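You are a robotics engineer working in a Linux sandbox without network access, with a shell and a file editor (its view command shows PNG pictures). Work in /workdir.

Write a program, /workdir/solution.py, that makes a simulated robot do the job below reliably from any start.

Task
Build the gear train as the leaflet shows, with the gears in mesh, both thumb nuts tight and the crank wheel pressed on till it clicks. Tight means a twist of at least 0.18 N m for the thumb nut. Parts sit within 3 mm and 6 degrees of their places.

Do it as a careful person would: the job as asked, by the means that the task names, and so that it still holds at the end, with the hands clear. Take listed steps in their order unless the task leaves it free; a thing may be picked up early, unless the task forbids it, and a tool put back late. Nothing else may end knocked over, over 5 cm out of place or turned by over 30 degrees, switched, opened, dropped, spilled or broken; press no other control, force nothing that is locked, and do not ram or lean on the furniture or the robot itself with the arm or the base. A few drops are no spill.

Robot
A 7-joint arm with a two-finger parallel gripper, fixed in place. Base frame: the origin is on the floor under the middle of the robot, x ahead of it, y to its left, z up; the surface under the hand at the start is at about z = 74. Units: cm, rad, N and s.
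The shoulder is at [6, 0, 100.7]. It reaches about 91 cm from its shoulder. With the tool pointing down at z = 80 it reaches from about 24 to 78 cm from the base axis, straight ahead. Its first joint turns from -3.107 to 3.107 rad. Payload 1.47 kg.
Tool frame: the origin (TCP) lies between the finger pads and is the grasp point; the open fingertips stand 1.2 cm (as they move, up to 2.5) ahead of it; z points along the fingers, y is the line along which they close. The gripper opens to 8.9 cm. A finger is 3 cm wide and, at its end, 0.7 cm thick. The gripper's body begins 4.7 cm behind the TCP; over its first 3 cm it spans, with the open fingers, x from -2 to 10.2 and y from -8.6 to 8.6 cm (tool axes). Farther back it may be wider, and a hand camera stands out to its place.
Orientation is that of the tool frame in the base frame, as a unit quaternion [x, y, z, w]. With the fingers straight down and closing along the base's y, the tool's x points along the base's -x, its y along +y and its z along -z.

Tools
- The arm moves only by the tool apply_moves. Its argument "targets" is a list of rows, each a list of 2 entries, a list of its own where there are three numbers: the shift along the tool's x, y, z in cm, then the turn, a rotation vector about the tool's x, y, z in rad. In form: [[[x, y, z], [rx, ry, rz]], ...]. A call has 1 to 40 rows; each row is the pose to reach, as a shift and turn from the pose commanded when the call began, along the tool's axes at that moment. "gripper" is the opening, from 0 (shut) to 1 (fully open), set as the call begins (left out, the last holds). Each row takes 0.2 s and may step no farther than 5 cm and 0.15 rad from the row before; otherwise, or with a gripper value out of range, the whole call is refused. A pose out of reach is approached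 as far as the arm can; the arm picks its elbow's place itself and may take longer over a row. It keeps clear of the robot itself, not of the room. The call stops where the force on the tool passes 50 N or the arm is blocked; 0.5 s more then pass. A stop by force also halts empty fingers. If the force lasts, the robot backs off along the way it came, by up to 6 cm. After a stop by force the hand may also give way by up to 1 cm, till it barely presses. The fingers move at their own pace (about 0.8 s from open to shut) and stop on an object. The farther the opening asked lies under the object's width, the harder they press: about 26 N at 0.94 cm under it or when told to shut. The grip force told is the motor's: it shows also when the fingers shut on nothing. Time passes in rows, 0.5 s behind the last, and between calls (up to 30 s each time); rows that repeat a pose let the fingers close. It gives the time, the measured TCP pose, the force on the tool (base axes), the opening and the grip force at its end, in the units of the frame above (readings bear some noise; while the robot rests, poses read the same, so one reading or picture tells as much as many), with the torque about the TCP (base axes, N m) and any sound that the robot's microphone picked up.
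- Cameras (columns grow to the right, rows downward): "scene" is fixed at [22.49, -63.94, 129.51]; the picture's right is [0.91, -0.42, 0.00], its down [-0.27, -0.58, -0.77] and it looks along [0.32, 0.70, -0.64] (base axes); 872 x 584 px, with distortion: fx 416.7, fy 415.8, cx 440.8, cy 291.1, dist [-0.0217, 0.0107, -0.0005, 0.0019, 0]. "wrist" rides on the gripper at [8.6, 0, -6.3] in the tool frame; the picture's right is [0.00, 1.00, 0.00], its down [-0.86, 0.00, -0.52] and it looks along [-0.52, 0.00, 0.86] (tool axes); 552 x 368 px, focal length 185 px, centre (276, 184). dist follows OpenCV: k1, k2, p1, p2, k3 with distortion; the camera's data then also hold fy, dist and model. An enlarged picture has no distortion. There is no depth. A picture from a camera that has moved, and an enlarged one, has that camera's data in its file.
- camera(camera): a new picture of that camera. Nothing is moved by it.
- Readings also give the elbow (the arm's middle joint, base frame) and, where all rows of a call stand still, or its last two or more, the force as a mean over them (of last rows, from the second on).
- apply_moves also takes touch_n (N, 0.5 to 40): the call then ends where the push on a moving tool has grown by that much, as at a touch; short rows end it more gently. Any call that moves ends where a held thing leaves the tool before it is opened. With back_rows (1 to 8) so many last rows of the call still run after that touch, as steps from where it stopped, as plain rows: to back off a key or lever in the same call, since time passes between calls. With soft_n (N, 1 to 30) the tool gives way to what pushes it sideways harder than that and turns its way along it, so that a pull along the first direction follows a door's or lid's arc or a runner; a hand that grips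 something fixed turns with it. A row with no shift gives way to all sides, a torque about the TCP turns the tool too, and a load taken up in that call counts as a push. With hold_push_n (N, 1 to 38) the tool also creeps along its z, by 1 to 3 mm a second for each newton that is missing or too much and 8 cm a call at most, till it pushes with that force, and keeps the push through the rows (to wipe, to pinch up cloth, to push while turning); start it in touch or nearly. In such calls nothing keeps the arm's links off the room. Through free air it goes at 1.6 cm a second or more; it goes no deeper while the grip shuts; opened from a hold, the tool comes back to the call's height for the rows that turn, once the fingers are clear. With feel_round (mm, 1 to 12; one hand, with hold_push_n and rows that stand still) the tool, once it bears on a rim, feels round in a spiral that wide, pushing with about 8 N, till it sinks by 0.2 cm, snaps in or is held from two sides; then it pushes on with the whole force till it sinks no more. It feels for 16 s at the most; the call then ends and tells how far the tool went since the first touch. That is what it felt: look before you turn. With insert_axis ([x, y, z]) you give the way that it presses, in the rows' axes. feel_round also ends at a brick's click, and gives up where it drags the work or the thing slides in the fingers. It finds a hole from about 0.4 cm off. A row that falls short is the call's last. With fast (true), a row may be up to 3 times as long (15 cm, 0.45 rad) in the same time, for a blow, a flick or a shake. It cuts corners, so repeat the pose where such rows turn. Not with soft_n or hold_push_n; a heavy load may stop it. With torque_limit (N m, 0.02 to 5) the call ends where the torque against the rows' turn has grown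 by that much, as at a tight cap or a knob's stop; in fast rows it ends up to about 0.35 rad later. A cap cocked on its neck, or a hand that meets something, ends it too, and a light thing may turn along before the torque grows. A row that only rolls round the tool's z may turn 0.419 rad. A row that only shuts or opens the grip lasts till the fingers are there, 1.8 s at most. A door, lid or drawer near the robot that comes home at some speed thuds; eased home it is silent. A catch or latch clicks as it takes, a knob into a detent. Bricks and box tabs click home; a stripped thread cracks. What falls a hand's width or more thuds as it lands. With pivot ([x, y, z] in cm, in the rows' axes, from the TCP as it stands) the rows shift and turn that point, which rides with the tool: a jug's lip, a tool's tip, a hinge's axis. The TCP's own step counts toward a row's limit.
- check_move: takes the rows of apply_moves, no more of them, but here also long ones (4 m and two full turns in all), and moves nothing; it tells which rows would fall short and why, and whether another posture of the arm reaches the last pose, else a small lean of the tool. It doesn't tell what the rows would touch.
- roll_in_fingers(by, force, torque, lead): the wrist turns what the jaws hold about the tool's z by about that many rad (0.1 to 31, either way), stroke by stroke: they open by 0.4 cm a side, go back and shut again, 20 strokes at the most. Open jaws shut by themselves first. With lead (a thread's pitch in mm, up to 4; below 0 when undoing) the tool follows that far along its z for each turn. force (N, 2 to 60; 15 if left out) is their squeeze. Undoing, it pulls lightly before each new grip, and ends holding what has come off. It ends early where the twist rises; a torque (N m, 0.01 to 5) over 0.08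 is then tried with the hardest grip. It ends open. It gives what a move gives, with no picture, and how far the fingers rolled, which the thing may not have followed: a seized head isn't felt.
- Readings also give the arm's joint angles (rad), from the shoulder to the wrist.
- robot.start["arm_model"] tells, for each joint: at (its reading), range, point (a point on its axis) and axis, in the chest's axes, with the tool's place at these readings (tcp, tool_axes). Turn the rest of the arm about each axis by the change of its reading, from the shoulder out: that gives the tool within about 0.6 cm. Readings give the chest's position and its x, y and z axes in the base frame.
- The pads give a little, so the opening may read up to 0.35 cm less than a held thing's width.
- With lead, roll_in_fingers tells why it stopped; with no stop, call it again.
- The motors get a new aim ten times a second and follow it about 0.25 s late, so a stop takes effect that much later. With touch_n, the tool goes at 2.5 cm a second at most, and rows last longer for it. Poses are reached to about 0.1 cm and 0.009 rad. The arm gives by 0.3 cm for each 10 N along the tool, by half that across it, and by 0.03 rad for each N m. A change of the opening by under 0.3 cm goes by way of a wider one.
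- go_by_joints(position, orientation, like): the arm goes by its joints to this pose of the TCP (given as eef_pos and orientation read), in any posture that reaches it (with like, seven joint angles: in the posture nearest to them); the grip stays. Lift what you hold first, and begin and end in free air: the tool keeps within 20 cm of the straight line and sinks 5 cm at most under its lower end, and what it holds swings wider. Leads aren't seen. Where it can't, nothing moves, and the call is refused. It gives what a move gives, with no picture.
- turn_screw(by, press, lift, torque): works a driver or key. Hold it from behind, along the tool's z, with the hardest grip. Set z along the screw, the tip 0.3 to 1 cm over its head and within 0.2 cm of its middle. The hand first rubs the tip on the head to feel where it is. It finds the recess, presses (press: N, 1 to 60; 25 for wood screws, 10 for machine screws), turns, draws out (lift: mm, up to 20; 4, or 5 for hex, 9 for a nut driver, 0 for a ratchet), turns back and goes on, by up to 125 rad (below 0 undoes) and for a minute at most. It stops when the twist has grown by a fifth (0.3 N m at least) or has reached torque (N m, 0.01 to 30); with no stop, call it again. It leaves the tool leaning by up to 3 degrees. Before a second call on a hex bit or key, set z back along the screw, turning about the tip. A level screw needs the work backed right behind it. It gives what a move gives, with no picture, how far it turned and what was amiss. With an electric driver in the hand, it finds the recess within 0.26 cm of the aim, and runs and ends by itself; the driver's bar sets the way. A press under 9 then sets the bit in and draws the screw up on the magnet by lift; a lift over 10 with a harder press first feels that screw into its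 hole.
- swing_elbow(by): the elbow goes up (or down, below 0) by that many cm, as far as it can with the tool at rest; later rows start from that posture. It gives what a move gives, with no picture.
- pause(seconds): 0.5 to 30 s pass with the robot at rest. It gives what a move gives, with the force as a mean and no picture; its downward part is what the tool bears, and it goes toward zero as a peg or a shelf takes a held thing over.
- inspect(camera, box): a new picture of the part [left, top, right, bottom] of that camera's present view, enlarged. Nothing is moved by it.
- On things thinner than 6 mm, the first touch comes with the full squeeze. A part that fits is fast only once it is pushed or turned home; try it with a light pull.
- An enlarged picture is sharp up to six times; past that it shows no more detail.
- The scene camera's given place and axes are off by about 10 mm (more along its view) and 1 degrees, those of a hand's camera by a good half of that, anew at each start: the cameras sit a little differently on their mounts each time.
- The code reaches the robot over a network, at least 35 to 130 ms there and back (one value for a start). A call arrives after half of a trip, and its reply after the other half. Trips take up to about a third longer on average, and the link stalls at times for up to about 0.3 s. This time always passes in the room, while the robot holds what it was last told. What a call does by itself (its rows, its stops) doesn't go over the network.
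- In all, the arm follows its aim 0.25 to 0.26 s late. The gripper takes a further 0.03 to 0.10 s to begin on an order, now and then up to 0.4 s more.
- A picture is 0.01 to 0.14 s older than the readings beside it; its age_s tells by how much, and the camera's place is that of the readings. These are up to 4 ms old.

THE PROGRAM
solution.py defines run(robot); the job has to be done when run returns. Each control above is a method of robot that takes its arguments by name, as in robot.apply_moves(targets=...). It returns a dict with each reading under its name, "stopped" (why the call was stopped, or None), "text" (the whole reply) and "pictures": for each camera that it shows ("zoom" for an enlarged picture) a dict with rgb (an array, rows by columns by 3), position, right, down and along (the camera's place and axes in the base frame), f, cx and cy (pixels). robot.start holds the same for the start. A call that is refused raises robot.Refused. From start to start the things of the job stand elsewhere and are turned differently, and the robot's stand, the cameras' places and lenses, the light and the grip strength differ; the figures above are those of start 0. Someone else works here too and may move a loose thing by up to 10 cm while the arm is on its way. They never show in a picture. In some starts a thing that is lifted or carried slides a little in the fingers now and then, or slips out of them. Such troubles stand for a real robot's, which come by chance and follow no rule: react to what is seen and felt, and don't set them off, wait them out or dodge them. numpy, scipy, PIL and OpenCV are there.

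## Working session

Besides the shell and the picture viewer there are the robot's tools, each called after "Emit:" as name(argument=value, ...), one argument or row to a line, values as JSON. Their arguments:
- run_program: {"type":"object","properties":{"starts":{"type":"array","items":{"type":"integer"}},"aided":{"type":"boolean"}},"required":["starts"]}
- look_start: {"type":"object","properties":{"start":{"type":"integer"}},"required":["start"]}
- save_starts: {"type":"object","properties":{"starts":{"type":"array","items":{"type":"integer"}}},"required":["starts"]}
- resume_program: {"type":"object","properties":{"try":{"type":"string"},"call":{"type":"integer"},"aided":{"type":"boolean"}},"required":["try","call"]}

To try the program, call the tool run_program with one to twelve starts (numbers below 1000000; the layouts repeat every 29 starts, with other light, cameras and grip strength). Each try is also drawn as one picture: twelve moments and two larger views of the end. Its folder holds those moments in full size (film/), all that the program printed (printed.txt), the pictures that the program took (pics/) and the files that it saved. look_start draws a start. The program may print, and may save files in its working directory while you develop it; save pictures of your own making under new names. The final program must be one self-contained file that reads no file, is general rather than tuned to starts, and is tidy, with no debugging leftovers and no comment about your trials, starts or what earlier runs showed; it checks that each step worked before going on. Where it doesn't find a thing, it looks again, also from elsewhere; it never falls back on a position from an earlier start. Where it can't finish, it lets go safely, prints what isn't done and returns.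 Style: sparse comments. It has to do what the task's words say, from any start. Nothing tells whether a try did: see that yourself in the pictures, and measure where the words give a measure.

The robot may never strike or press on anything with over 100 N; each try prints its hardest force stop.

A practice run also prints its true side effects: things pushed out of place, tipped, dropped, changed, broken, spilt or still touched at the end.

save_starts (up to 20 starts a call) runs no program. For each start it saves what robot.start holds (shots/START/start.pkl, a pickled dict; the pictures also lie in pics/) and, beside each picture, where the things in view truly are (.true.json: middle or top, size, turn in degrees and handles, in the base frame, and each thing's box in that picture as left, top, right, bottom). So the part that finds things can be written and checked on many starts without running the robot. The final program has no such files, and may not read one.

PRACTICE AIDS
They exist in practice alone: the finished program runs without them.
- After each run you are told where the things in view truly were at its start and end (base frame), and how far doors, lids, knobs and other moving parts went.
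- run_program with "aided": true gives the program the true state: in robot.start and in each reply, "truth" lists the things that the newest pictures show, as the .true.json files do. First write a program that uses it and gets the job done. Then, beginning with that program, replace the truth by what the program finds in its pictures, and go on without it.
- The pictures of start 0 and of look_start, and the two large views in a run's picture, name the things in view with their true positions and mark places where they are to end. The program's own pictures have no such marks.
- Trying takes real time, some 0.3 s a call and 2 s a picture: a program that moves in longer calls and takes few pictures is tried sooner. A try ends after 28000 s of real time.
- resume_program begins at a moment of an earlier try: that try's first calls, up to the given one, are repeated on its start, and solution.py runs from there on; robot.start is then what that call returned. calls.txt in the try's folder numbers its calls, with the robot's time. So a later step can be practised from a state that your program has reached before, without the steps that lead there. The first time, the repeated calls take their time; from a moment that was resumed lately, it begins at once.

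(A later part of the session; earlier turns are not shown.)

```bash
cd /workdir && ls && ls src dev && wc -l src/*.py && cat build.sh
```

```text
__pycache__
build.sh
dev
pics
runs
shots
solution.py
src
start0
dev:
aid1.py
aid2.py
arm0.py
arm1.py
arm2.py
collect.py
data.py
debug.py
exam.pkl
faults.py
final_024.py
fix004.npy
fix004b.npy
fix004c.npy
forces.py
lib.py
mini.py
mont.py
resume.py
sd.py
sol_014.py
src_017
src_019
src_old
summ.py
t1.py
t2.py
t3.py
t4.py
t5.py
t6.py
u1.py
u2.py
u3.py
u4.py
u5.py
u6.py
u7.py
u8.py
u9.py
v0.py
w1.py
w2.py
w3.py
w4.py
x1.py
x2.py
y1.py
y2.py
y3.py
y4.py
y5.py
y6.py
z1.png
z1.py
z2.png
z3.py
z4.py
z5.py
z_nut.txt
z_red.txt

src:
a_geom.py
b_shapes.py
c_view.py
d_arm.py
e_bench.py
f_job.py
   77 src/a_geom.py
  192 src/b_shapes.py
  311 src/c_view.py
  134 src/d_arm.py
  326 src/e_bench.py
  467 src/f_job.py
 1507 total
#!/bin/bash
cd /workdir
if [ "$1" = final ]; then cat src/*.py | grep -v '#D$' > solution.py; else cat src/*.py dev/debug.py $1 > solution.py; fi
python -m py_compile solution.py && wc solution.py
```

```bash
cd /workdir && grep -n "def tighten" -A 60 src/*.py | head -150
```

```text
src/f_job.py:397:    def tighten(self, part):
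src/f_job.py-398-        arm = self.arm
src/f_job.py-399-        waist = place(arm.at @ self.held, part.waist * UP)
src/f_job.py-400-        arm.grip(part.width + 1.2)
src/f_job.py-401-        self.held = None
src/f_job.py-402-        arm.settle(hand(waist + (fingertip(part.width) - 0.5) * UP, heading_of(arm.at)), 0.06)
src/f_job.py-403-        tight = 0
src/f_job.py-404-        for _ in range(8):
src/f_job.py-405-            arm.read(self.robot.roll_in_fingers(by=31, lead=1.0, torque=0.25))
src/f_job.py-406-            log('rolled', arm.at[:3, 3], arm.stopped) #D
src/f_job.py-407-            twist = re.search(r"([\d.]+) N m", arm.stopped)
src/f_job.py-408-            tight += float(twist[1]) >= 0.2 if twist else "torque asked for" in arm.stopped
src/f_job.py-409-            if tight == 2 or "nothing" in arm.stopped:
src/f_job.py-410-                break
src/f_job.py-411-        if not tight:
src/f_job.py-412-            raise Setback("it did not come tight")
src/f_job.py-413-        arm.rise(TABLE + 12)
src/f_job.py-414-        arm.move(hand(arm.at[:3, 3], self.heading_for(part)))
src/f_job.py-415-
src/f_job.py-416-    def mount(self, part):
src/f_job.py-417-        if part not in self.bench.loose:
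src/f_job.py-418-            self.locate(part)
src/f_job.py-419-        self.take_upright(part)
src/f_job.py-420-        self.put_on(part)
src/f_job.py-421-        if part.shape is CRANK:
src/f_job.py-422-            self.press(part)
src/f_job.py-423-        if part.shape is NUT:
src/f_job.py-424-            self.tighten(part)
src/f_job.py-425-        else:
src/f_job.py-426-            self.let_go(part, 0.8)
src/f_job.py-427-        self.check_seat(part)
src/f_job.py-428-
src/f_job.py-429-    def free_hand(self, part):
src/f_job.py-430-        """Puts down whatever is still held and lifts the hand clear."""
src/f_job.py-431-        if self.held is not None:
src/f_job.py-432-            try:
src/f_job.py-433-                self.set_down(part)
src/f_job.py-434-            except (Setback, self.robot.Refused):
src/f_job.py-435-                self.let_go(part, 1.4)
src/f_job.py-436-        self.bench.loose.pop(part, None)
src/f_job.py-437-        self.arm.rise(SAFE)
src/f_job.py-438-
src/f_job.py-439-    def build(self):
src/f_job.py-440-        """Mounts the parts in their order; gives what stood in the way, if anything did."""
src/f_job.py-441-        self.get_bearings()
src/f_job.py-442-        for part in PARTS:
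src/f_job.py-443-            setbacks, self.last, self.doubtful, self.examined = [], None, [], False
src/f_job.py-444-            if self.searched and part.shape is NUT and part in self.bench.loose:
src/f_job.py-445-                self.last = self.bench.loose.pop(part)[:2, 3]
src/f_job.py-446-            while part not in self.bench.built:
src/f_job.py-447-                try:
src/f_job.py-448-                    log('=====', part.name, len(setbacks)) #D
src/f_job.py-449-                    self.mount(part)
src/f_job.py-450-                except (Setback, self.robot.Refused) as setback:
src/f_job.py-451-                    log('SETBACK', part.name, setback) #D
src/f_job.py-452-                    print(f"{part.name}: {setback}")
src/f_job.py-453-                    setbacks.append(str(setback))
src/f_job.py-454-                    self.free_hand(part)
src/f_job.py-455-                    if len(setbacks) == 14 or setbacks.count("it was not found") == 2:
src/f_job.py-456-                        raise Setback(f"{part.name}: {setback}")
src/f_job.py-457-
```

```bash
cd /workdir && cat src/f_job.py
```

```text
# The job.

class Setback(Exception):
    """A step went wrong; the part has to be looked for and taken anew."""


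class Job:
    def __init__(self, robot):
        self.robot, self.arm, self.bench = robot, Arm(robot), Bench()
        self.first_views = None
        self.held = None        # pose of the part in the tool's frame
        self.last = None        # where the part was last known to be
        self.doubtful = []      # places already tried on a poor likeness
        self.examined = False   # whether the part's pose comes from close looks
        self.searched = False   # whether any part has had to be searched for
        self.clicked = False

    # Looking.

    def survey(self, again=False):
        stations = ([hand((52, y, TABLE + 30), np.arctan2(y, 46), 0.17) for y in (-24, 24)] if again else
                    [hand((50, y, TABLE + 33), heading) for y, heading in ((-27, np.pi), (0, -2.85), (27, np.pi))])
        views = []
        for station in stations[::-1] if self.arm.at[1, 3] > 0 else stations:
            self.arm.travel(station, gripper=1.0)
            self.arm.settle(station, 0.15)
            views += self.arm.tiles()
        note('survey', again=again) #D
        return views

    def calibrate(self, views):
        """Finds the base, and from several looks at it the camera's true place on the hand."""
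        arm, given = self.arm, self.arm.mount.copy()
        for base in base_candidates(views)[:2]:
            looks = [view for view in views if view.edges(BASE, base)[1] > 0.35]
            label = place(base, (0, 2, BASE_TOP))
            for heading, tilt, distance in ((-160, 0, 19), (-90, 0, 18), (-90, 22, 28), (0, -18, 22),
                                            (90, 0, 18), (90, -15, 30)):
                arm.travel(arm.viewpoint(label, np.radians(heading), np.radians(tilt), distance))
                looks.append(arm.look(label, 11))
            score, self.bench.base = calibrate(looks, base)
            log('calibrated', score, self.bench.base[:3, 3], yaw_of(self.bench.base), arm.mount[:3, 3]) #D
            note('cal', 'gear train base', pose=self.bench.base) #D
            if score > 0.55:
                return True
            arm.mount[:] = given
        return False

    def get_bearings(self):
        bench = self.bench
        self.first_views = views = self.survey()
        if not self.calibrate(views) and not self.calibrate(self.survey(again=True)):
            raise Setback("the base was not found")
        bench.white = white_of(views)
        bench.find_furniture(views)
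        bench.find_parts(views, PARTS)
        bench.lain = [T[:2, 3] for T in (bench.base, *bench.trays.values(), *bench.loose.values())]

    def locate(self, part):
        """Looks where the part was last; then finds everything anew and looks at each place where it may be."""
        bench, views = self.bench, []
        if self.last is not None and self.examine(part, self.last):
            return
        self.searched = True
        for again in (False, True):
            views += self.survey(again)
            starts = [bench.base, *base_candidates(views)]
            score, base = best(fit(views, BASE, T, (1, 1, 0, 0, 0, 0.1), 0.5) for T in starts)
            if score > 0.3:
                bench.base = base
            bench.loose.clear()
            for view in views:
                view.cover = bench.cover()
            bench.find_furniture(views)
            bench.find_parts(views, [other for other in PARTS if other is not part and other not in bench.built])
            standing = [T[:2, 3] for T in bench.candidates(views, part)[:3]]
            others = self.hiding_places(part) if again else self.changed_places(views, part)
            tried = []
            for at in standing[:1] + others + standing[1:]:
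                if all(np.linalg.norm(at - other) > 2 for other in tried):
                    tried.append(at)
                    if self.examine(part, at):
                        return
        self.doubtful.clear()
        raise Setback("it was not found")

    def changed_places(self, views, part):
        """Where something shows that was not there at first."""
        bench, found = self.bench, []
        for height in (0.8, 3.0, 5.5):
            found += [(score, at) for score, at in novelties(self.first_views, views, TABLE + height, min(part.size, 5))
                      if bench.is_free(at) and (height < 1 or bench.from_pins(np.r_[at, 0]) < 4)]
        log('novel', ranked(found)[:8], 'last', self.last) #D
        return [at for _, at in ranked(found)[:8]]

    def hiding_places(self, part):
        """Places all over the base, where pins and gears hide things from afar; the nearest to the part's pin first."""
        spots = sorted(grid(span(9, 4.5), (-2.5, 2.5), [0]), key=lambda spot: abs(spot[0] - part.along))
        return list(place(self.bench.base, spots)[:, :2])

    def examine(self, part, at):
        """Looks from three sides whether the part lies here, and how; in doubt, from three more."""
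        arm, bench = self.arm, self.bench
        found = []
        for turns in ((-2.7, -0.9, 1.6), (2.6, 0.5, -1.8)):
            rise = PIN_TOPS if bench.from_pins(np.r_[at, 0]) < part.size + 3 else 1.6
            point = np.r_[at, TABLE + rise / 2 + min(part.size, 2) / 2]
            views = []
            for turn in turns:
                arm.travel(arm.viewpoint(point, azimuth(flat(point)) + turn, -0.2, 21), gripper=1.0)
                views.append(arm.look(point, part.size + 2 + rise / 5, bench.cover(part)))
            found.append(bench.identify(views, part, at, rise))
            score, T = best(found)
            log('examined', part.name, found[-1][0], *((found[-1][1][:3, 3], 'axis', found[-1][1][:3, 2]) if found[-1][1] is not None else (np.r_[at, 0], 'axis', UP))) #D
            note('examine', part.name, pose=found[-1][1], score=found[-1][0], at=at, rise=rise) #D
            if not 0.5 * part.sure < score < part.sure:
                break
            at = place(T, part.middle)[:2]
        if score < part.sure:
            if score < 0.8 * part.sure or any(np.linalg.norm(at - other) < 1 for other in self.doubtful):
                return False
            self.doubtful.append(at)
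        if part.reversible and T[2, 2] < 0:
            T = T @ part.flip
        if lean_of(T) < 0.12 - 0.05 * (part.shape is BRIDGE):
            floor = bench.floor(T[:3, 3])
            T = flat((*T[:2, 3], floor if T[2, 3] < floor + 0.15 else T[2, 3]), yaw_of(T))
        bench.loose[part], self.examined = T, True
        return True

    def measure_base(self, part):
        """Looks where the base stands now."""
        arm, bench = self.arm, self.bench
        near = place(bench.base, (part.along, 0, part.home)) if self.held is None else (arm.at @ self.held)[:3, 3]
        cover = bench.cover(part) + drums(part, flat(near, yaw_of(bench.base)))
        point = place(bench.base, (part.along / 2, 1, BASE_TOP))
        for sight, reach, step, turn in ((11, 0.6, 0.15, 0.03), (40, 12, 0.3, 0.6)):
            view = arm.look(point, sight, cover)
            _, T = search([view], BASE, bench.base, reach, step, span(turn, step / 10))
            score, T = fit([view], BASE, T, (0.5, 0.5, 0, 0, 0, 0.05), 0.25)
            log('base', score, T[:3, 3], yaw_of(T), 'moved', T[:2, 3] - bench.base[:2, 3]) #D
            note('base', 'gear train base', pose=T, score=score) #D
            if score > 0.55:
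                bench.base = T
                return
        raise Setback("the base was not where it had been")

    def measure_loose(self, part):
        """Looks from close by where the part lies; gives how far that is from where it was thought to be."""
        shape, spot = part.shape, self.bench.loose[part]
        view = self.arm.look(place(spot, part.middle), part.size + 1.3, self.bench.cover(part) if self.examined else ())
        _, T = search([view], shape, spot, 0.96, 0.12, shape.free_spins(spot))
        score, T = fit([view], shape, T, (0.3, 0.3, 0, 0, 0, 0.1 if shape.period or lean_of(spot) > 0.1 else 0), 0.15)
        log('loose', part.name, score, T[:3, 3], yaw_of(T), 'moved', T[:2, 3] - spot[:2, 3]) #D
        note('loose', part.name, pose=T, score=score) #D
        if score < 0.6 * part.sure:
            if not self.examined:
                raise Setback("it was not where it had been seen")
            T = spot
        self.bench.loose[part] = T
        return (T - spot)[:3, 3]

    def measure_held(self, part):
        """Looks how the part sits between the fingers, where it can only have slid along the pads."""
        arm, shape = self.arm, part.shape
        was = arm.at @ self.held
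        view = arm.look(place(was, part.middle), min(7.5, part.size + 0.6))
        across, axis = arm.at[:3, 1], was[:3, 2]
        axes = np.array([np.cross(across, axis), across, axis]).T
        spin = {PINION: 0.3, DOUBLE: 0.12, SINGLE: 0.12, CRANK: 0.1, BRIDGE: 0.02}.get(shape, 0)
        spins = span(spin, 0.1 / shape.radius)

        def refined(T, loosely):
            return fit([view], shape, T, (0.3, 0.05, 0.3 * loosely, 0, 0.1 * loosely, min(spin, 0.1)), 0.15, axes)

        firm, T = refined(search([view], shape, was, 0.3, 0.1, spins, axes.T[:1])[1], False)
        turns = [pitch * was[:3, :3].T @ across + turn * UP for pitch in span(0.3, 0.1) for turn in spins]
        score, slid = refined(search([view], shape, was, 1.2, 0.1, turns, axes.T[[0, 2]])[1], True)
        log('held', part.name, 'firm', firm, (inv(arm.at) @ T)[:3, 3], 'slid', score, (inv(arm.at) @ slid)[:3, 3], 'pitch', rotvec(slid @ inv(was)) @ across, 'was', self.held[:3, 3], 'world', T[:3, 3], yaw_of(T)) #D
        if score > firm + 0.06:
            log('SLID') #D
            firm, T = score, slid
        note('held', part.name, pose=T, was=was, score=firm) #D
        if firm > 0.3:
            self.held = inv(arm.at) @ T

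    def check_seat(self, part):
        """Looks whether the part is home on its pin, and notes it as built."""
        arm, bench, shape = self.arm, self.bench, part.shape
        self.measure_base(part)
        home = bench.base @ pose((part.along, 0, part.home))
        view = arm.look(place(home, part.middle), part.size + 1)
        _, T = search([view], shape, home, 0.7, 0.07, [0] if shape is BRIDGE else shape.spins, UP[None])
        score, T = fit([view], shape, T, (0.03, 0.03, 0.3, 0, 0, 0.05 if shape.period else 0), 0.12)
        log('seated', part.name, score, (inv(home) @ T)[:3, 3], yaw_of(T)) #D
        note('seated', part.name, pose=T, score=score) #D
        if score < 0.35 or np.linalg.norm((T - home)[:3, 3]) > 0.3:
            log('SEAT IN DOUBT', part.name) #D
            T = bench.loose.pop(part) if self.examine(part, home[:2, 3]) else None
            if T is None or lean_of(T) > 0.01 or np.linalg.norm((T - home)[:3, 3]) > 0.3:
                raise Setback("it was not seen to sit on its pin")
        bench.built[part] = flat((part.along, 0, part.home), yaw_of(inv(bench.base) @ T))

    # Handling.

    def foot(self):
        return (self.arm.at @ self.held)[2, 3] - TABLE

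    def check_grip(self, part):
        self.last = place(self.arm.at @ self.held, part.middle)[:2]
        if self.arm.gap < 0.3 or "left the tool" in self.arm.stopped:
            self.held = None
            raise Setback("it slipped from the fingers")

    def carry(self, part, goal, **options):
        """Moves the hand, with the part in it, straight to this pose."""
        reply = self.arm.move(goal, **options)
        self.check_grip(part)
        return reply

    def glide(self, part, goal):
        """Carries the part to over this pose of the hand, as high as the things on the way ask for."""
        arm = self.arm
        path = arm.path(at_height(goal, arm.at[2, 3]), 1.5)
        load = np.r_[hand_points(part.width, part.width), place(self.held, part.shape.hull)]
        heights = []
        for T in (arm.at, *path):
            points = place(T, load) - T[2, 3] * UP
            z = max([TABLE + 2.8 - points[:, 2].min(), *heights])
            while z < SAFE and self.bench.clearance(points + z * UP, part) < 0.9:
                z += 0.3
            heights.append(z)
        heights[-1] = max(heights[-1], goal[2, 3])
        for i in range(len(path))[::-1]:
            heights[i] = max(heights[i], heights[i + 1] - 1.5 * (i < len(path) - 1))
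        if heights[0] > arm.at[2, 3] + 0.3:
            self.carry(part, at_height(arm.at, heights[0]), step=1.0)
        arm.follow(np.array([at_height(T, max(z, arm.at[2, 3])) for T, z in zip(path, heights[1:])]))
        self.check_grip(part)
        if arm.stopped:
            raise Setback("the way was blocked")

    def heading_for(self, part):
        """The hand lies along the row of pins, with the camera toward the base's middle."""
        return yaw_of(self.bench.base) + np.pi * (part.along > 0)

    def pick(self, part):
        arm, bench = self.arm, self.bench
        self.last = place(bench.loose[part], part.middle)[:2]
        heading = self.heading_for(part)
        for attempt in range(5):
            plan = bench.plan_grip(part, bench.loose[part], heading)
            if plan is None:
                raise Setback("it lies out of reach")
            tool, opening, room = plan
            top = place(bench.loose[part], part.shape.hull)[:, 2].max()
            above = at_height(tool, max(tool[2, 3] + 2, top + 3.2))
            if attempt == 0:
                arm.travel(at_height(tool, max(TABLE + 11, above[2, 3] + 2)), gripper=opening / OPEN)
            elif room < -0.3:
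                self.drag(part)
                raise Setback("it lay too close to something")
            else:
                arm.move(at_height(tool, max(TABLE + 11, above[2, 3])), gripper=opening / OPEN)
                arm.settle(above, 0.1)
            off = self.measure_loose(part)
            tool = shifted(tool, off)
            if attempt and np.linalg.norm(off) < 0.25:
                break
            heading = heading_of(tool)
        if not arm.move(tool, step=0.3, touch_n=5)["stopped"]:
            arm.settle(tool, 0.15)
        if arm.at[2, 3] < tool[2, 3] + 0.35:
            arm.grip(0)
            if abs(arm.gap - part.width) < 0.4:
                self.held = as_gripped(part, inv(arm.at) @ bench.loose.pop(part))
                return
            log('BAD GRIP', arm.gap) #D
            arm.grip(opening)
        elif room < 0.2:
            self.drag(part)
        bench.missed.append(tool)
        raise Setback("the fingers did not get hold of it")

    def drag(self, part):
        """Draws a part that the fingers can't get round into the open, with their tips on its top."""
        arm = self.arm
        tool, way = self.bench.plan_drag(part)
        log('DRAG', part.name, tool[:3, 3], way) #D
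        arm.travel(at_height(tool, max(TABLE + 11, tool[2, 3] + 4)), gripper=0.0)
        if arm.move(shifted(tool, -0.8 * UP), step=0.4, touch_n=2)["stopped"] and arm.at[2, 3] < tool[2, 3] + 2.5:
            arm.move(shifted(arm.at, way), step=0.25, hold_push_n=3, soft_n=8)
            self.last = self.last + way[:2]
        arm.rise(SAFE)

    def let_go(self, part, spare):
        self.arm.grip(self.arm.gap + spare)
        self.held = None
        self.arm.rise(max(TABLE + 12, self.arm.at[2, 3] + 4))

    def set_down(self, part):
        arm = self.arm
        tool = self.bench.plan_set_down(part, self.held, arm.at)
        if tool is None:
            tool = at_height(arm.at, TABLE + 2.5)
        else:
            self.glide(part, tool)
            log('elbow', self.arm.elbow) #D
            if tool[2, 2] > -0.7:
                arm.raise_elbow()
            log('elbow', self.arm.elbow) #D
        for goal, step in ((shifted(tool, 0.8 * UP), 0.5), (shifted(tool, -0.25 * UP), 0.15)):
            reply = self.carry(part, goal, step=step, touch_n=3)
            if reply["stopped"] or "leant" in reply["text"]:
                break
        self.let_go(part, 1.4)

    def take_upright(self, part):
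        """Takes the part so that it can go on its pin; one that has tipped over is stood up first."""
        if lean_of(self.bench.loose[part]) > 0.01:
            self.pick(part)
            self.set_down(part)
            raise Setback("it had to be stood up")
        self.pick(part)

    # Assembling.

    def seat_of(self, part):
        """Where the held part has to come to rest; a gear is turned so that its teeth meet the gaps of its driver."""
        arm, bench = self.arm, self.bench
        spot = place(bench.base, (part.along, 0, part.seat))
        if part.shape is BRIDGE:
            return flat(spot, yaw_of(bench.base))
        yaw = yaw_of(arm.at @ self.held) + self.heading_for(part) - heading_of(arm.at)
        if part.shape in (DOUBLE, SINGLE):
            driver = bench.built[PARTS[PARTS.index(part) - 1]]
            meshed = yaw_of(bench.base) + np.pi / 25 - 0.4 * wrap(yaw_of(driver), 2 * np.pi / 10)
            yaw += wrap(meshed - yaw, 2 * np.pi / 25)
        return flat(spot, yaw)

    def over(self, part, seat, foot):
        """The hand's pose that holds the part's foot at this height over its seat."""
        return shifted(seat, (foot - part.seat) * UP) @ inv(self.held)

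    def on_pin(self, part):
        off = (inv(self.bench.base) @ self.arm.at @ self.held)[:2, 3] - (part.along, 0)
        return np.linalg.norm(off) < 0.35 and self.foot() < part.entry - 0.3

    def bring(self, part):
        """Carries the part over its pin, and measures both there."""
        for _ in range(3):
            was = self.bench.base
            self.glide(part, self.over(part, self.seat_of(part), PIN_TOPS + 0.6))
            self.measure_base(part)
            if np.linalg.norm((self.bench.base - was)[:2, 3]) < 1:
                break
        self.measure_held(part)
        if abs(self.arm.gap - part.width) > 0.4:
            raise Setback("it has shifted in the fingers")

    def lower(self, part, push=8):
        """Straight down until the part meets something."""
        goal = shifted(self.arm.at, (part.seat - 0.12 - 0.03 * push - self.foot()) * UP)
        reply = self.carry(part, goal, step=0.15, touch_n=push)
        self.clicked |= part.shape is CRANK and any(sound in reply["text"] for sound in ("snap", "click"))
        log('lowered', part.name, 'foot', self.foot(), 'seat', part.seat, 'entry', part.entry) #D

    def put_on(self, part):
        if self.on_pin(part):
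            self.lower(part)
            if self.foot() < part.seat + 0.3:
                return
        for miss in ((0, 0), (0, 0), (0.12, 0), (-0.12, 0), (0, 0.12), (0, -0.12)):
            self.bring(part)
            seat = shifted(self.seat_of(part), self.bench.base[:3, :2] @ miss)
            long = part.shape is BRIDGE
            self.arm.settle(self.over(part, seat, part.entry + 0.5), 0.05 + 0.02 * long, STUDS[0] * long)
            self.check_grip(part)
            self.lower(part)
            for turn in (0.06, 0.06, 0.06, -0.24) * (part.shape in (DOUBLE, SINGLE)):
                if part.seat + 0.3 < self.foot() < part.entry - 1:
                    seat = seat @ flat((0, 0, 0), turn)
                    self.carry(part, self.over(part, seat, self.foot() + 0.25))
                    self.lower(part)
            if self.foot() < part.seat + 0.3:
                return
        raise Setback("it would not go onto its pin")

    def press(self, part):
        for push in (14, 18, 25):
            if not self.clicked:
                self.carry(part, shifted(self.arm.at, 0.2 * UP))
                self.lower(part, push)

    def tighten(self, part):
        arm = self.arm
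        waist = place(arm.at @ self.held, part.waist * UP)
        arm.grip(part.width + 1.2)
        self.held = None
        arm.settle(hand(waist + (fingertip(part.width) - 0.5) * UP, heading_of(arm.at)), 0.06)
        tight = 0
        for _ in range(8):
            arm.read(self.robot.roll_in_fingers(by=31, lead=1.0, torque=0.25))
            log('rolled', arm.at[:3, 3], arm.stopped) #D
            twist = re.search(r"([\d.]+) N m", arm.stopped)
            tight += float(twist[1]) >= 0.2 if twist else "torque asked for" in arm.stopped
            if tight == 2 or "nothing" in arm.stopped:
                break
        if not tight:
            raise Setback("it did not come tight")
        arm.rise(TABLE + 12)
        arm.move(hand(arm.at[:3, 3], self.heading_for(part)))

    def mount(self, part):
        if part not in self.bench.loose:
            self.locate(part)
        self.take_upright(part)
        self.put_on(part)
        if part.shape is CRANK:
            self.press(part)
        if part.shape is NUT:
            self.tighten(part)
        else:
            self.let_go(part, 0.8)
        self.check_seat(part)

    def free_hand(self, part):
        """Puts down whatever is still held and lifts the hand clear."""
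        if self.held is not None:
            try:
                self.set_down(part)
            except (Setback, self.robot.Refused):
                self.let_go(part, 1.4)
        self.bench.loose.pop(part, None)
        self.arm.rise(SAFE)

    def build(self):
        """Mounts the parts in their order; gives what stood in the way, if anything did."""
        self.get_bearings()
        for part in PARTS:
            setbacks, self.last, self.doubtful, self.examined = [], None, [], False
            if self.searched and part.shape is NUT and part in self.bench.loose:
                self.last = self.bench.loose.pop(part)[:2, 3]
            while part not in self.bench.built:
                try:
                    log('=====', part.name, len(setbacks)) #D
                    self.mount(part)
                except (Setback, self.robot.Refused) as setback:
                    log('SETBACK', part.name, setback) #D
                    print(f"{part.name}: {setback}")
                    setbacks.append(str(setback))
                    self.free_hand(part)
                    if len(setbacks) == 14 or setbacks.count("it was not found") == 2:
                        raise Setback(f"{part.name}: {setback}")


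def run(robot):
    job = Job(robot)
    try:
        job.build()
        print("The gear train is built." if job.clicked else "Built, but the crank wheel was not heard to click.")
    except (Setback, robot.Refused) as setback:
        undone = ", ".join(part.name for part in PARTS if part not in job.bench.built)
        print(f"Stopped ({setback}). Not mounted: {undone}.")
    job.arm.rise(SAFE + 5)
```

```bash
cd /workdir && cat src/a_geom.py src/d_arm.py; for s in 48 50; do grep -n "rolled" runs/027_start$s/log.txt; done
```

```text
"""Builds the gear train: finds the parts with the wrist camera and sets them in the leaflet's order."""
import re
from dataclasses import dataclass

import cv2
import numpy as np
from scipy.ndimage import map_coordinates, maximum_filter
from scipy.spatial.transform import Rotation

UP = np.array([0.0, 0.0, 1.0])
OPEN = 8.9
TABLE = 74.0
SAFE = TABLE + 15
AREA = ((30, -58), (90, 58))
SHOULDER = np.array([6.0, 0.0, 100.7])
TINT = np.exp(2j * np.pi * np.arange(3) / 3)


def pose(at=(0, 0, 0), turn=(0, 0, 0)):
    T = np.eye(4)
    T[:3, :3] = Rotation.from_rotvec(turn).as_matrix()
    T[:3, 3] = at
    return T


def flat(at, yaw=0.0):
    return pose(at, (0, 0, yaw))


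def hand(at, heading, tilt=0.0):
    """Fingers down, camera toward heading; tilt swings the fingers to the camera's side."""
    return flat(at, heading) @ pose(turn=(np.pi, 0, 0)) @ pose(turn=(0, tilt, 0))


def shifted(T, by):
    return pose(by) @ T


def place(T, points):
    return np.asarray(points) @ T[:3, :3].T + T[:3, 3]


def rotvec(R):
    return Rotation.from_matrix(R[:3, :3]).as_rotvec()


def yaw_of(T):
    return np.arctan2(T[1, 0], T[0, 0])


def lean_of(T):
    return np.arccos(np.clip(T[2, 2], -1, 1))


def wrap(angle, period=2 * np.pi):
    return (angle + period / 2) % period - period / 2


def unit(v):
    return v / (np.linalg.norm(v, axis=-1, keepdims=True) + 1e-9)


def grid(*axes):
    return np.stack(np.meshgrid(*axes, indexing="ij"), -1).reshape(-1, len(axes))


def span(reach, step):
    n = int(round(reach / step))
    return np.arange(-n, n + 1) * step


def fingertip(gap):
    """How far the fingertips stand ahead of the TCP."""
    return np.sqrt(5.5 ** 2 - (gap / 2 - 0.894) ** 2) - 2.984


inv = np.linalg.inv


# The arm.

def azimuth(T):
    return np.arctan2(T[1, 3] - SHOULDER[1], T[0, 3] - SHOULDER[0])


def heading_of(T):
    return np.arctan2(T[0, 1], -T[1, 1])


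def wrist_roll(T):
    return wrap(azimuth(T) - heading_of(T))


def in_reach(T):
    fingers, out = T[:3, 2], unit((T[:3, 3] - SHOULDER) * (1, 1, 0))
    wrist = T[:3, 3] - 24.7 * fingers - 7.6 * unit(out - (out @ fingers) * fingers)
    return np.linalg.norm(wrist - SHOULDER) < 63.4


def at_height(T, z, radius=np.inf):
    """The pose moved to this height, and drawn in until it is within reach and radius."""
    T = shifted(T, (z - T[2, 3]) * UP)
    while not in_reach(T) or np.linalg.norm((T[:3, 3] - SHOULDER)[:2]) > radius:
        T = shifted(T, -0.2 * unit((T[:3, 3] - SHOULDER) * (1, 1, 0)))
    return T


class Arm:
    def __init__(self, robot):
        self.robot = robot
        self.read(robot.start)
        eye = robot.start["pictures"]["wrist"]
        self.f, self.centre = eye["f"], np.array([eye["cx"], eye["cy"]])
        self.size = np.array(eye["rgb"].shape[1::-1])
        axes = np.array([eye["right"], eye["down"], eye["along"]]).T
        self.mount = inv(self.at) @ pose(eye["position"], rotvec(axes))

    def read(self, reply):
        self.at = pose(reply["eef_pos"], Rotation.from_quat(reply["orientation"]).as_rotvec())
        self.gap, self.roll = reply["finger_gap"], reply["joint angles"][6]
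        self.force, self.stopped = np.linalg.norm(reply["force"]), reply.get("stopped") or ""
        self.elbow = (reply['elbow'], reply['joint angles']) #D
        if self.stopped and not any(k in self.stopped for k in ('as much as was asked', 'twist', 'torque asked')): log('STOP', self.at[:3, 3], reply) #D
        return reply

    def turn_to(self, goal):
        """The shortest turn to the goal's heading that keeps the wrist within its range."""
        roll = self.roll + azimuth(goal) - azimuth(self.at)
        turns = wrap(heading_of(goal) - heading_of(self.at)) + 2 * np.pi * np.arange(-1, 2)
        return min(turns, key=lambda turn: abs(turn) + 10 * (abs(turn) > 0.3 and abs(roll - turn) > 2.95))

    def path(self, goal, step):
        start, turn = self.at, self.turn_to(goal)
        shift, lean = goal[:3, 3] - start[:3, 3], rotvec(inv(flat((0, 0, 0), turn) @ start) @ goal)
        count = int(max(1, np.ceil(np.linalg.norm(shift) / step), np.ceil((abs(turn) + np.linalg.norm(lean)) / 0.14)))
        return np.array([flat(start[:3, 3] + k * shift, k * turn) @ pose(turn=rotvec(start)) @ pose(turn=k * lean)
                         for k in np.arange(1, count + 1) / count])

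    def follow(self, path, **options):
        start, path = self.at, np.r_[path, path[-1:]]
        swing = len(path) * np.linalg.norm(rotvec(inv(start) @ path[0]))
        for leg in np.array_split(path, max(len(path) // 40, int(swing / 2.8)) + 1):
            rows = [[T[:3, 3].tolist(), rotvec(T).tolist()] for T in inv(start) @ leg]
            reply = self.read(self.robot.apply_moves(targets=rows, **options))
            start = leg[-1]
            log('  move', start[:3, 3], len(rows), options, 'err', self.at[:3, 3] - start[:3, 3], rotvec(self.at @ inv(start)), reply) #D
            if reply["stopped"]:
                break
        return reply

    def move(self, goal, step=4.0, **options):
        return self.follow(self.path(goal, step), **options)

    def settle(self, goal, within=0.05, lever=0.0):
        """Corrects the pose until a point lever cm from the TCP is this near its place."""
        for _ in range(14):
            off, turn = goal[:3, 3] - self.at[:3, 3], rotvec(goal @ inv(self.at))
            if np.hypot(*off[:2]) + lever * abs(turn[2]) < within and abs(off[2]) < 0.12 and abs(turn).max() < 0.012:
                return
            if self.force > 6 or self.move(goal)["stopped"]:
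                return

    def rise(self, z, **options):
        if self.at[2, 3] < z - 0.5:
            self.move(at_height(self.at, min(z, self.at[2, 3] + 4)), step=2.0, **options)
        if self.at[2, 3] < z - 0.5:
            self.move(at_height(self.at, z), **options)

    def travel(self, goal, **options):
        """To a pose anywhere over the table, by way of a height that clears everything."""
        self.rise(SAFE)
        above = at_height(goal, max(goal[2, 3], SAFE), 64)
        try:
            self.read(self.robot.go_by_joints(
                position=above[:3, 3].tolist(), orientation=Rotation.from_matrix(above[:3, :3]).as_quat().tolist(),
                like=[azimuth(above), 0.4, 0, 1.6, 0, 1.2, wrist_roll(above)]))
        except self.robot.Refused:
            log('REFUSED', above[:3, 3]) #D
            self.move(above)
        self.move(goal, **options)

    def raise_elbow(self):
        try:
            self.read(self.robot.swing_elbow(by=25))
        except self.robot.Refused:
            pass

    def grip(self, opening):
        self.read(self.robot.apply_moves(targets=[[[0, 0, 0], [0, 0, 0]]], gripper=min(1.0, opening / OPEN)))

    def picture(self, box, cover=()):
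        reply = self.robot.inspect(camera="wrist", box=[int(round(b)) for b in box])
        keep(reply, self, cover) #D
        return View(reply["pictures"]["zoom"], self.at, self.gap, self.mount, cover)

    def look(self, point, reach, cover=()):
        """An enlarged picture of what lies within reach cm of the point."""
        p = place(inv(self.at @ self.mount), point)
        half = self.size / 2 * np.clip(2 * self.f * reach / p[2] / self.size[1], 1 / 6, 1)
        middle = np.clip(self.centre + self.f * p[:2] / p[2], half, self.size - half)
        return self.picture([*(middle - half), *(middle + half)], cover)

    def tiles(self):
        tile = self.size / 3
        return [self.picture([*corner, *(corner + tile)]) for corner in tile * grid(range(3), range(2))]

    def viewpoint(self, point, heading, tilt, distance):
        """The pose from which the camera sees the point a little above the picture's middle."""
        tool = hand((0, 0, 0), heading, tilt)
        tool = shifted(tool, point - place(tool @ self.mount, distance * np.array([0, -0.2, 0.98])))
        return at_height(tool, tool[2, 3])
371:rolled [57.99  7.55 82.58] 
372:rolled [58.01  7.57 82.51] 
373:rolled [57.97  7.57 82.46] the twist at the wrist rose to the torque asked for
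374:rolled [57.93  7.61 82.43] the twist at the wrist rose to the torque asked for
424:rolled [ 57.99 -11.64  82.67] 
425:rolled [ 57.99 -11.63  82.45] 
426:rolled [ 57.98 -11.63  82.4 ] 
427:rolled [ 57.94 -11.64  82.29] 
428:rolled [ 57.99 -11.68  82.2 ] the twist at the wrist rose to the torque asked for
429:rolled [ 57.91 -11.62  82.09] 
430:rolled [ 58.01 -11.57  81.9 ] 
431:rolled [ 57.74 -11.7   81.91] the twist at the wrist rose to the torque asked for
313:rolled [58.03  7.53 82.66] 
314:rolled [58.03  7.54 82.41] 
315:rolled [58.05  7.61 82.36] the twist at the wrist rose to the torque asked for
316:STOP [57.92  7.55 82.32] F [0.7, -0.5, 0.3] gap 3.88 t 665.1 fingers rolled: 5.794 | strokes: 6 | stopped: it turns too hard, or the strokes slip, at about 0.23 N m
317:rolled [57.92  7.55 82.32] it turns too hard, or the strokes slip, at about 0.23 N m
358:rolled [ 57.9  -11.63  82.64] 
359:rolled [ 57.93 -11.63  82.51] 
360:rolled [ 57.92 -11.58  82.54] the twist at the wrist rose to the torque asked for
361:rolled [ 57.8  -11.69  82.63] 
362:rolled [ 57.88 -11.6   82.65] the twist at the wrist rose to the torque asked for
```

```bash
cd /workdir && ls runs/027_start48 && sed -n 415,440p runs/027_start48/log.txt | cut -c1-300; grep -n "roll_in" runs/027_start48/calls.txt | cut -c1-300; cat runs/027_start48/printed.txt | tail -30
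```

```text
calls.txt
film
film.png
log.txt
pics
printed.txt
shots.pkl
solution.py
  move [ 57.969 -11.419  83.87 ] 2 {} err [ 0.031 -0.061 -0.06 ] [-0.001  0.004 -0.002] F [0.8, 0.8, -0.3] gap 2.6 t 796.0 
  move [ 57.969 -11.419  83.87 ] 2 {} err [-0.049 -0.051  0.05 ] [-0.003 -0.005  0.006] F [0.1, -0.2, -0.6] gap 2.6 t 797.0 
  move [ 57.969 -11.419  83.87 ] 2 {} err [ 0.021  0.009 -0.   ] [ 0.009  0.    -0.002] F [-0.3, 0.0, -0.9] gap 2.6 t 798.4 
  move [ 57.99  -11.41   82.412] 11 {'touch_n': 8} err [-0.01  -0.07   0.348] [-0.    -0.    -0.003] F [-0.3, -0.5, 5.0] gap 2.54 t 801.2 
lowered second thumb nut foot 5.988 seat 6.000 entry 6.600
  move [ 57.985 -11.653  82.889] 2 {} err [-0.045  0.033 -0.329] [-0.006 -0.    -0.003] F [0.3, 0.1, 0.6] gap 3.77 t 804.2 
  move [ 57.985 -11.653  82.889] 2 {} err [-0.075  0.043 -0.059] [ 0.004 -0.001  0.   ] F [-0.4, 0.3, 0.0] gap 3.77 t 805.2 
  move [ 57.985 -11.653  82.889] 2 {} err [-0.005 -0.097  0.051] [-0.004  0.001 -0.003] F [-0.2, 0.3, -0.3] gap 3.77 t 806.2 
  move [ 57.985 -11.653  82.889] 2 {} err [0.035 0.043 0.021] [0.003 0.    0.006] F [0.0, -0.7, 0.0] gap 3.77 t 807.1 
rolled [ 57.99 -11.64  82.67] 
rolled [ 57.99 -11.63  82.45] 
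rolled [ 57.98 -11.63  82.4 ] 
rolled [ 57.94 -11.64  82.29] 
rolled [ 57.99 -11.68  82.2 ] the twist at the wrist rose to the torque asked for
rolled [ 57.91 -11.62  82.09] 
rolled [ 58.01 -11.57  81.9 ] 
rolled [ 57.74 -11.7   81.91] the twist at the wrist rose to the torque asked for
  move [ 57.74 -11.7   85.91] 3 {} err [ 0.1  -0.02  0.07] [-0. -0.  0.] F [0.3, 0.3, -0.4] gap 3.86 t 1328.0 
  move [ 57.84 -11.72  85.98] 17 {} err [ 0.01  0.09 -0.07] [-0.     0.003  0.002] F [0.9, -0.1, 0.3] gap 3.86 t 1332.0 
base 0.837 [57.834 -2.058 74.   ] 1.563 moved [-0.094 -0.05 ]
    truth 112 gear train base (57.900 -2.100 77.300) yaw -91.000 tilt 0 (74.000 80.600)
seated second thumb nut 0.887 [0.003 0.009 0.01 ] 1.563
    truth 113 thumb nut (57.700 -11.700 80.100) yaw -131.000 tilt 0 (79.400 80.800)
    truth 113 thumb nut (58.000 7.500 80.100) yaw -142.000 tilt 0 (79.400 80.800)
===== crank wheel 0
  move [ 57.85 -11.63  89.  ] 3 {} err [-0.09  0.03  0.15] [-0.     0.    -0.001] F [0.2, -0.2, 0.1] gap 3.86 t 1333.7 
342:342 564.4 s roll_in_fingers
343:343 623.7 s roll_in_fingers
344:344 691.0 s roll_in_fingers
345:345 742.6 s roll_in_fingers
387:387 870.5 s roll_in_fingers
388:388 930.0 s roll_in_fingers
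389:389 991.5 s roll_in_fingers
390:390 1069.2 s roll_in_fingers
391:391 1134.2 s roll_in_fingers
392:392 1195.7 s roll_in_fingers
393:393 1255.1 s roll_in_fingers
394:394 1326.8 s roll_in_fingers
yellow double gear: it was not where it had been seen
The gear train is built.
```

```bash
cd /workdir && for d in runs/027_start* runs/020_start*; do echo $d; grep "rolled" $d/log.txt | grep -v STOP | awk '{printf "%s %s | ", $4, ($5=="" ? "-" : $5 $6)}' | sed 's/thetwist/T/g; s/itturns/S/g'; echo; done; grep -n "NUT" src/b_shapes.py src/e_bench.py | head -30
```

```text
runs/027_start104
82.67] - | 82.49] - | 82.39] T | 82.38] T | 82.69] - | 82.42] - | 82.44] T | 82.51] T | 
runs/027_start133
82.67] - | 82.4 ] | 82.39] T | 82.39] T | 82.52] - | 82.23] - | 82.16] T | 82.18] T | 
runs/027_start44
82.6 ] | 82.34] - | 82.26] T | 82.26] T | -16.68 82.57] | -16.65 82.38] | -16.64 82.35]the | -16.74 82.35]the | 
runs/027_start45
82.59] - | 82.39] - | 82.39] T | 82.37] T | -11.6 82.68] | -11.59 82.51] | -11.62 82.48]the | -11.57 82.48]the | 
runs/027_start47
82.54] - | 82.31] - | 82.27] T | 82.22] T | -11.69 82.45] | -11.66 82.26] | -11.65 82.33]the | -11.61 82.32]the | 
runs/027_start48
82.58] - | 82.51] - | 82.46] T | 82.43] T | -11.64 82.67] | -11.63 82.45] | -11.63 82.4] | -11.64 82.29] | -11.68 82.2] | -11.62 82.09] | -11.57 81.9] | -11.7 81.91]the | 
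runs/027_start49
82.64] - | 82.35] - | 82.33] T | 82.37] T | -21.62 82.67] | -21.67 82.49] | -21.68 82.48]the | -21.65 82.49]the | 
runs/027_start50
82.66] - | 82.41] - | 82.36] T | 82.32] S | -11.63 82.64] | -11.63 82.51] | -11.58 82.54]the | -11.69 82.63] | -11.6 82.65]the | 
runs/027_start67
82.62] - | 82.39] - | 82.35] T | 82.27] T | -11.66 82.59] | -11.64 82.44] | -11.66 82.48]the | -11.59 82.46]the | 
runs/027_start75
82.69] - | 82.52] - | 82.52] T | 82.51] T | 82.66] - | 82.5 ] | 82.52] T | 82.51] T | 
runs/020_start31
82.74] - | 82.59] - | 82.53] T | 82.53] T | -16.63 82.48] | -16.6 82.3] | -16.57 82.26]the | -16.59 82.27]the | 
runs/020_start32
82.59] - | 82.35] - | 82.38] T | 82.32] T | -21.63 82.55] | -21.63 82.31] | -21.65 82.31]the | -21.64 82.36] | -21.66 82.23]the | 
runs/020_start34
82.73] - | 82.61] - | 82.52] T | 82.51] T | 82.24] T | 82.24] T | 82.56] - | 82.29] - | 82.26] T | 82.24] T | 82.32] T | 82.29] T | 
runs/020_start35
82.57] - | 82.42] - | 82.45] T | 82.45] T | 82.2 ]the | 82.18] T | -16.59 82.53] | -16.66 82.26] | -16.66 82.29]the | -16.69 82.29]the | 
runs/020_start36
82.64] - | 82.37] - | 82.33] T | 82.3 ]the | -11.67 82.69] | -11.68 82.51] | -11.64 82.48]the | -11.54 82.53]the | -11.6 82.17]the | -11.58 82.19]the | 
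runs/020_start41
82.67] - | 82.42] - | 82.31] T | 82.37] T | 82.56] - | 82.28] - | 82.26] T | 82.28] T | 
runs/020_start42
82.61] - | 82.32] - | 82.23] T | 82.23] T | -21.66 82.49] | -21.69 82.22] | -21.62 82.24]the | -21.61 82.23]the | 
runs/020_start43
82.72] - | 82.44] - | 82.45] T | 82.47] T | -11.65 82.54] | -11.69 82.49] | -11.67 82.48] | -11.63 82.46] | -11.67 82.48] | -11.57 82.51] | -11.61 82.51] | -11.65 82.62] | -11.61 82.73] | -11.67 82.5] | -11.71 82.52]the | -11.65 82.55]the | -11.7 82.21] | -11.75 82.2] | -11.58 82.17]the | 
src/b_shapes.py:150:NUT = Shape(np.r_[ring(1.27, 1.37), ring(0.31, 1.4)], lines=[ring(1.27, 0.41), ring(0.8, 0), ring(0.31, 0)],
src/b_shapes.py:174:        self.home = self.seat - 0.6 * (self.shape is NUT)
src/b_shapes.py:189:    Part("first thumb nut", NUT, 2.6, 1.4, 0.9, 0.6, 9.6, 6.6, 6.0, hue=48),
src/b_shapes.py:190:    Part("second thumb nut", NUT, 2.6, 1.4, 0.9, 0.6, -9.6, 6.6, 6.0, hue=48),
src/e_bench.py:209:        if best(found)[0] < 0.75 or part.shape is NUT:
```

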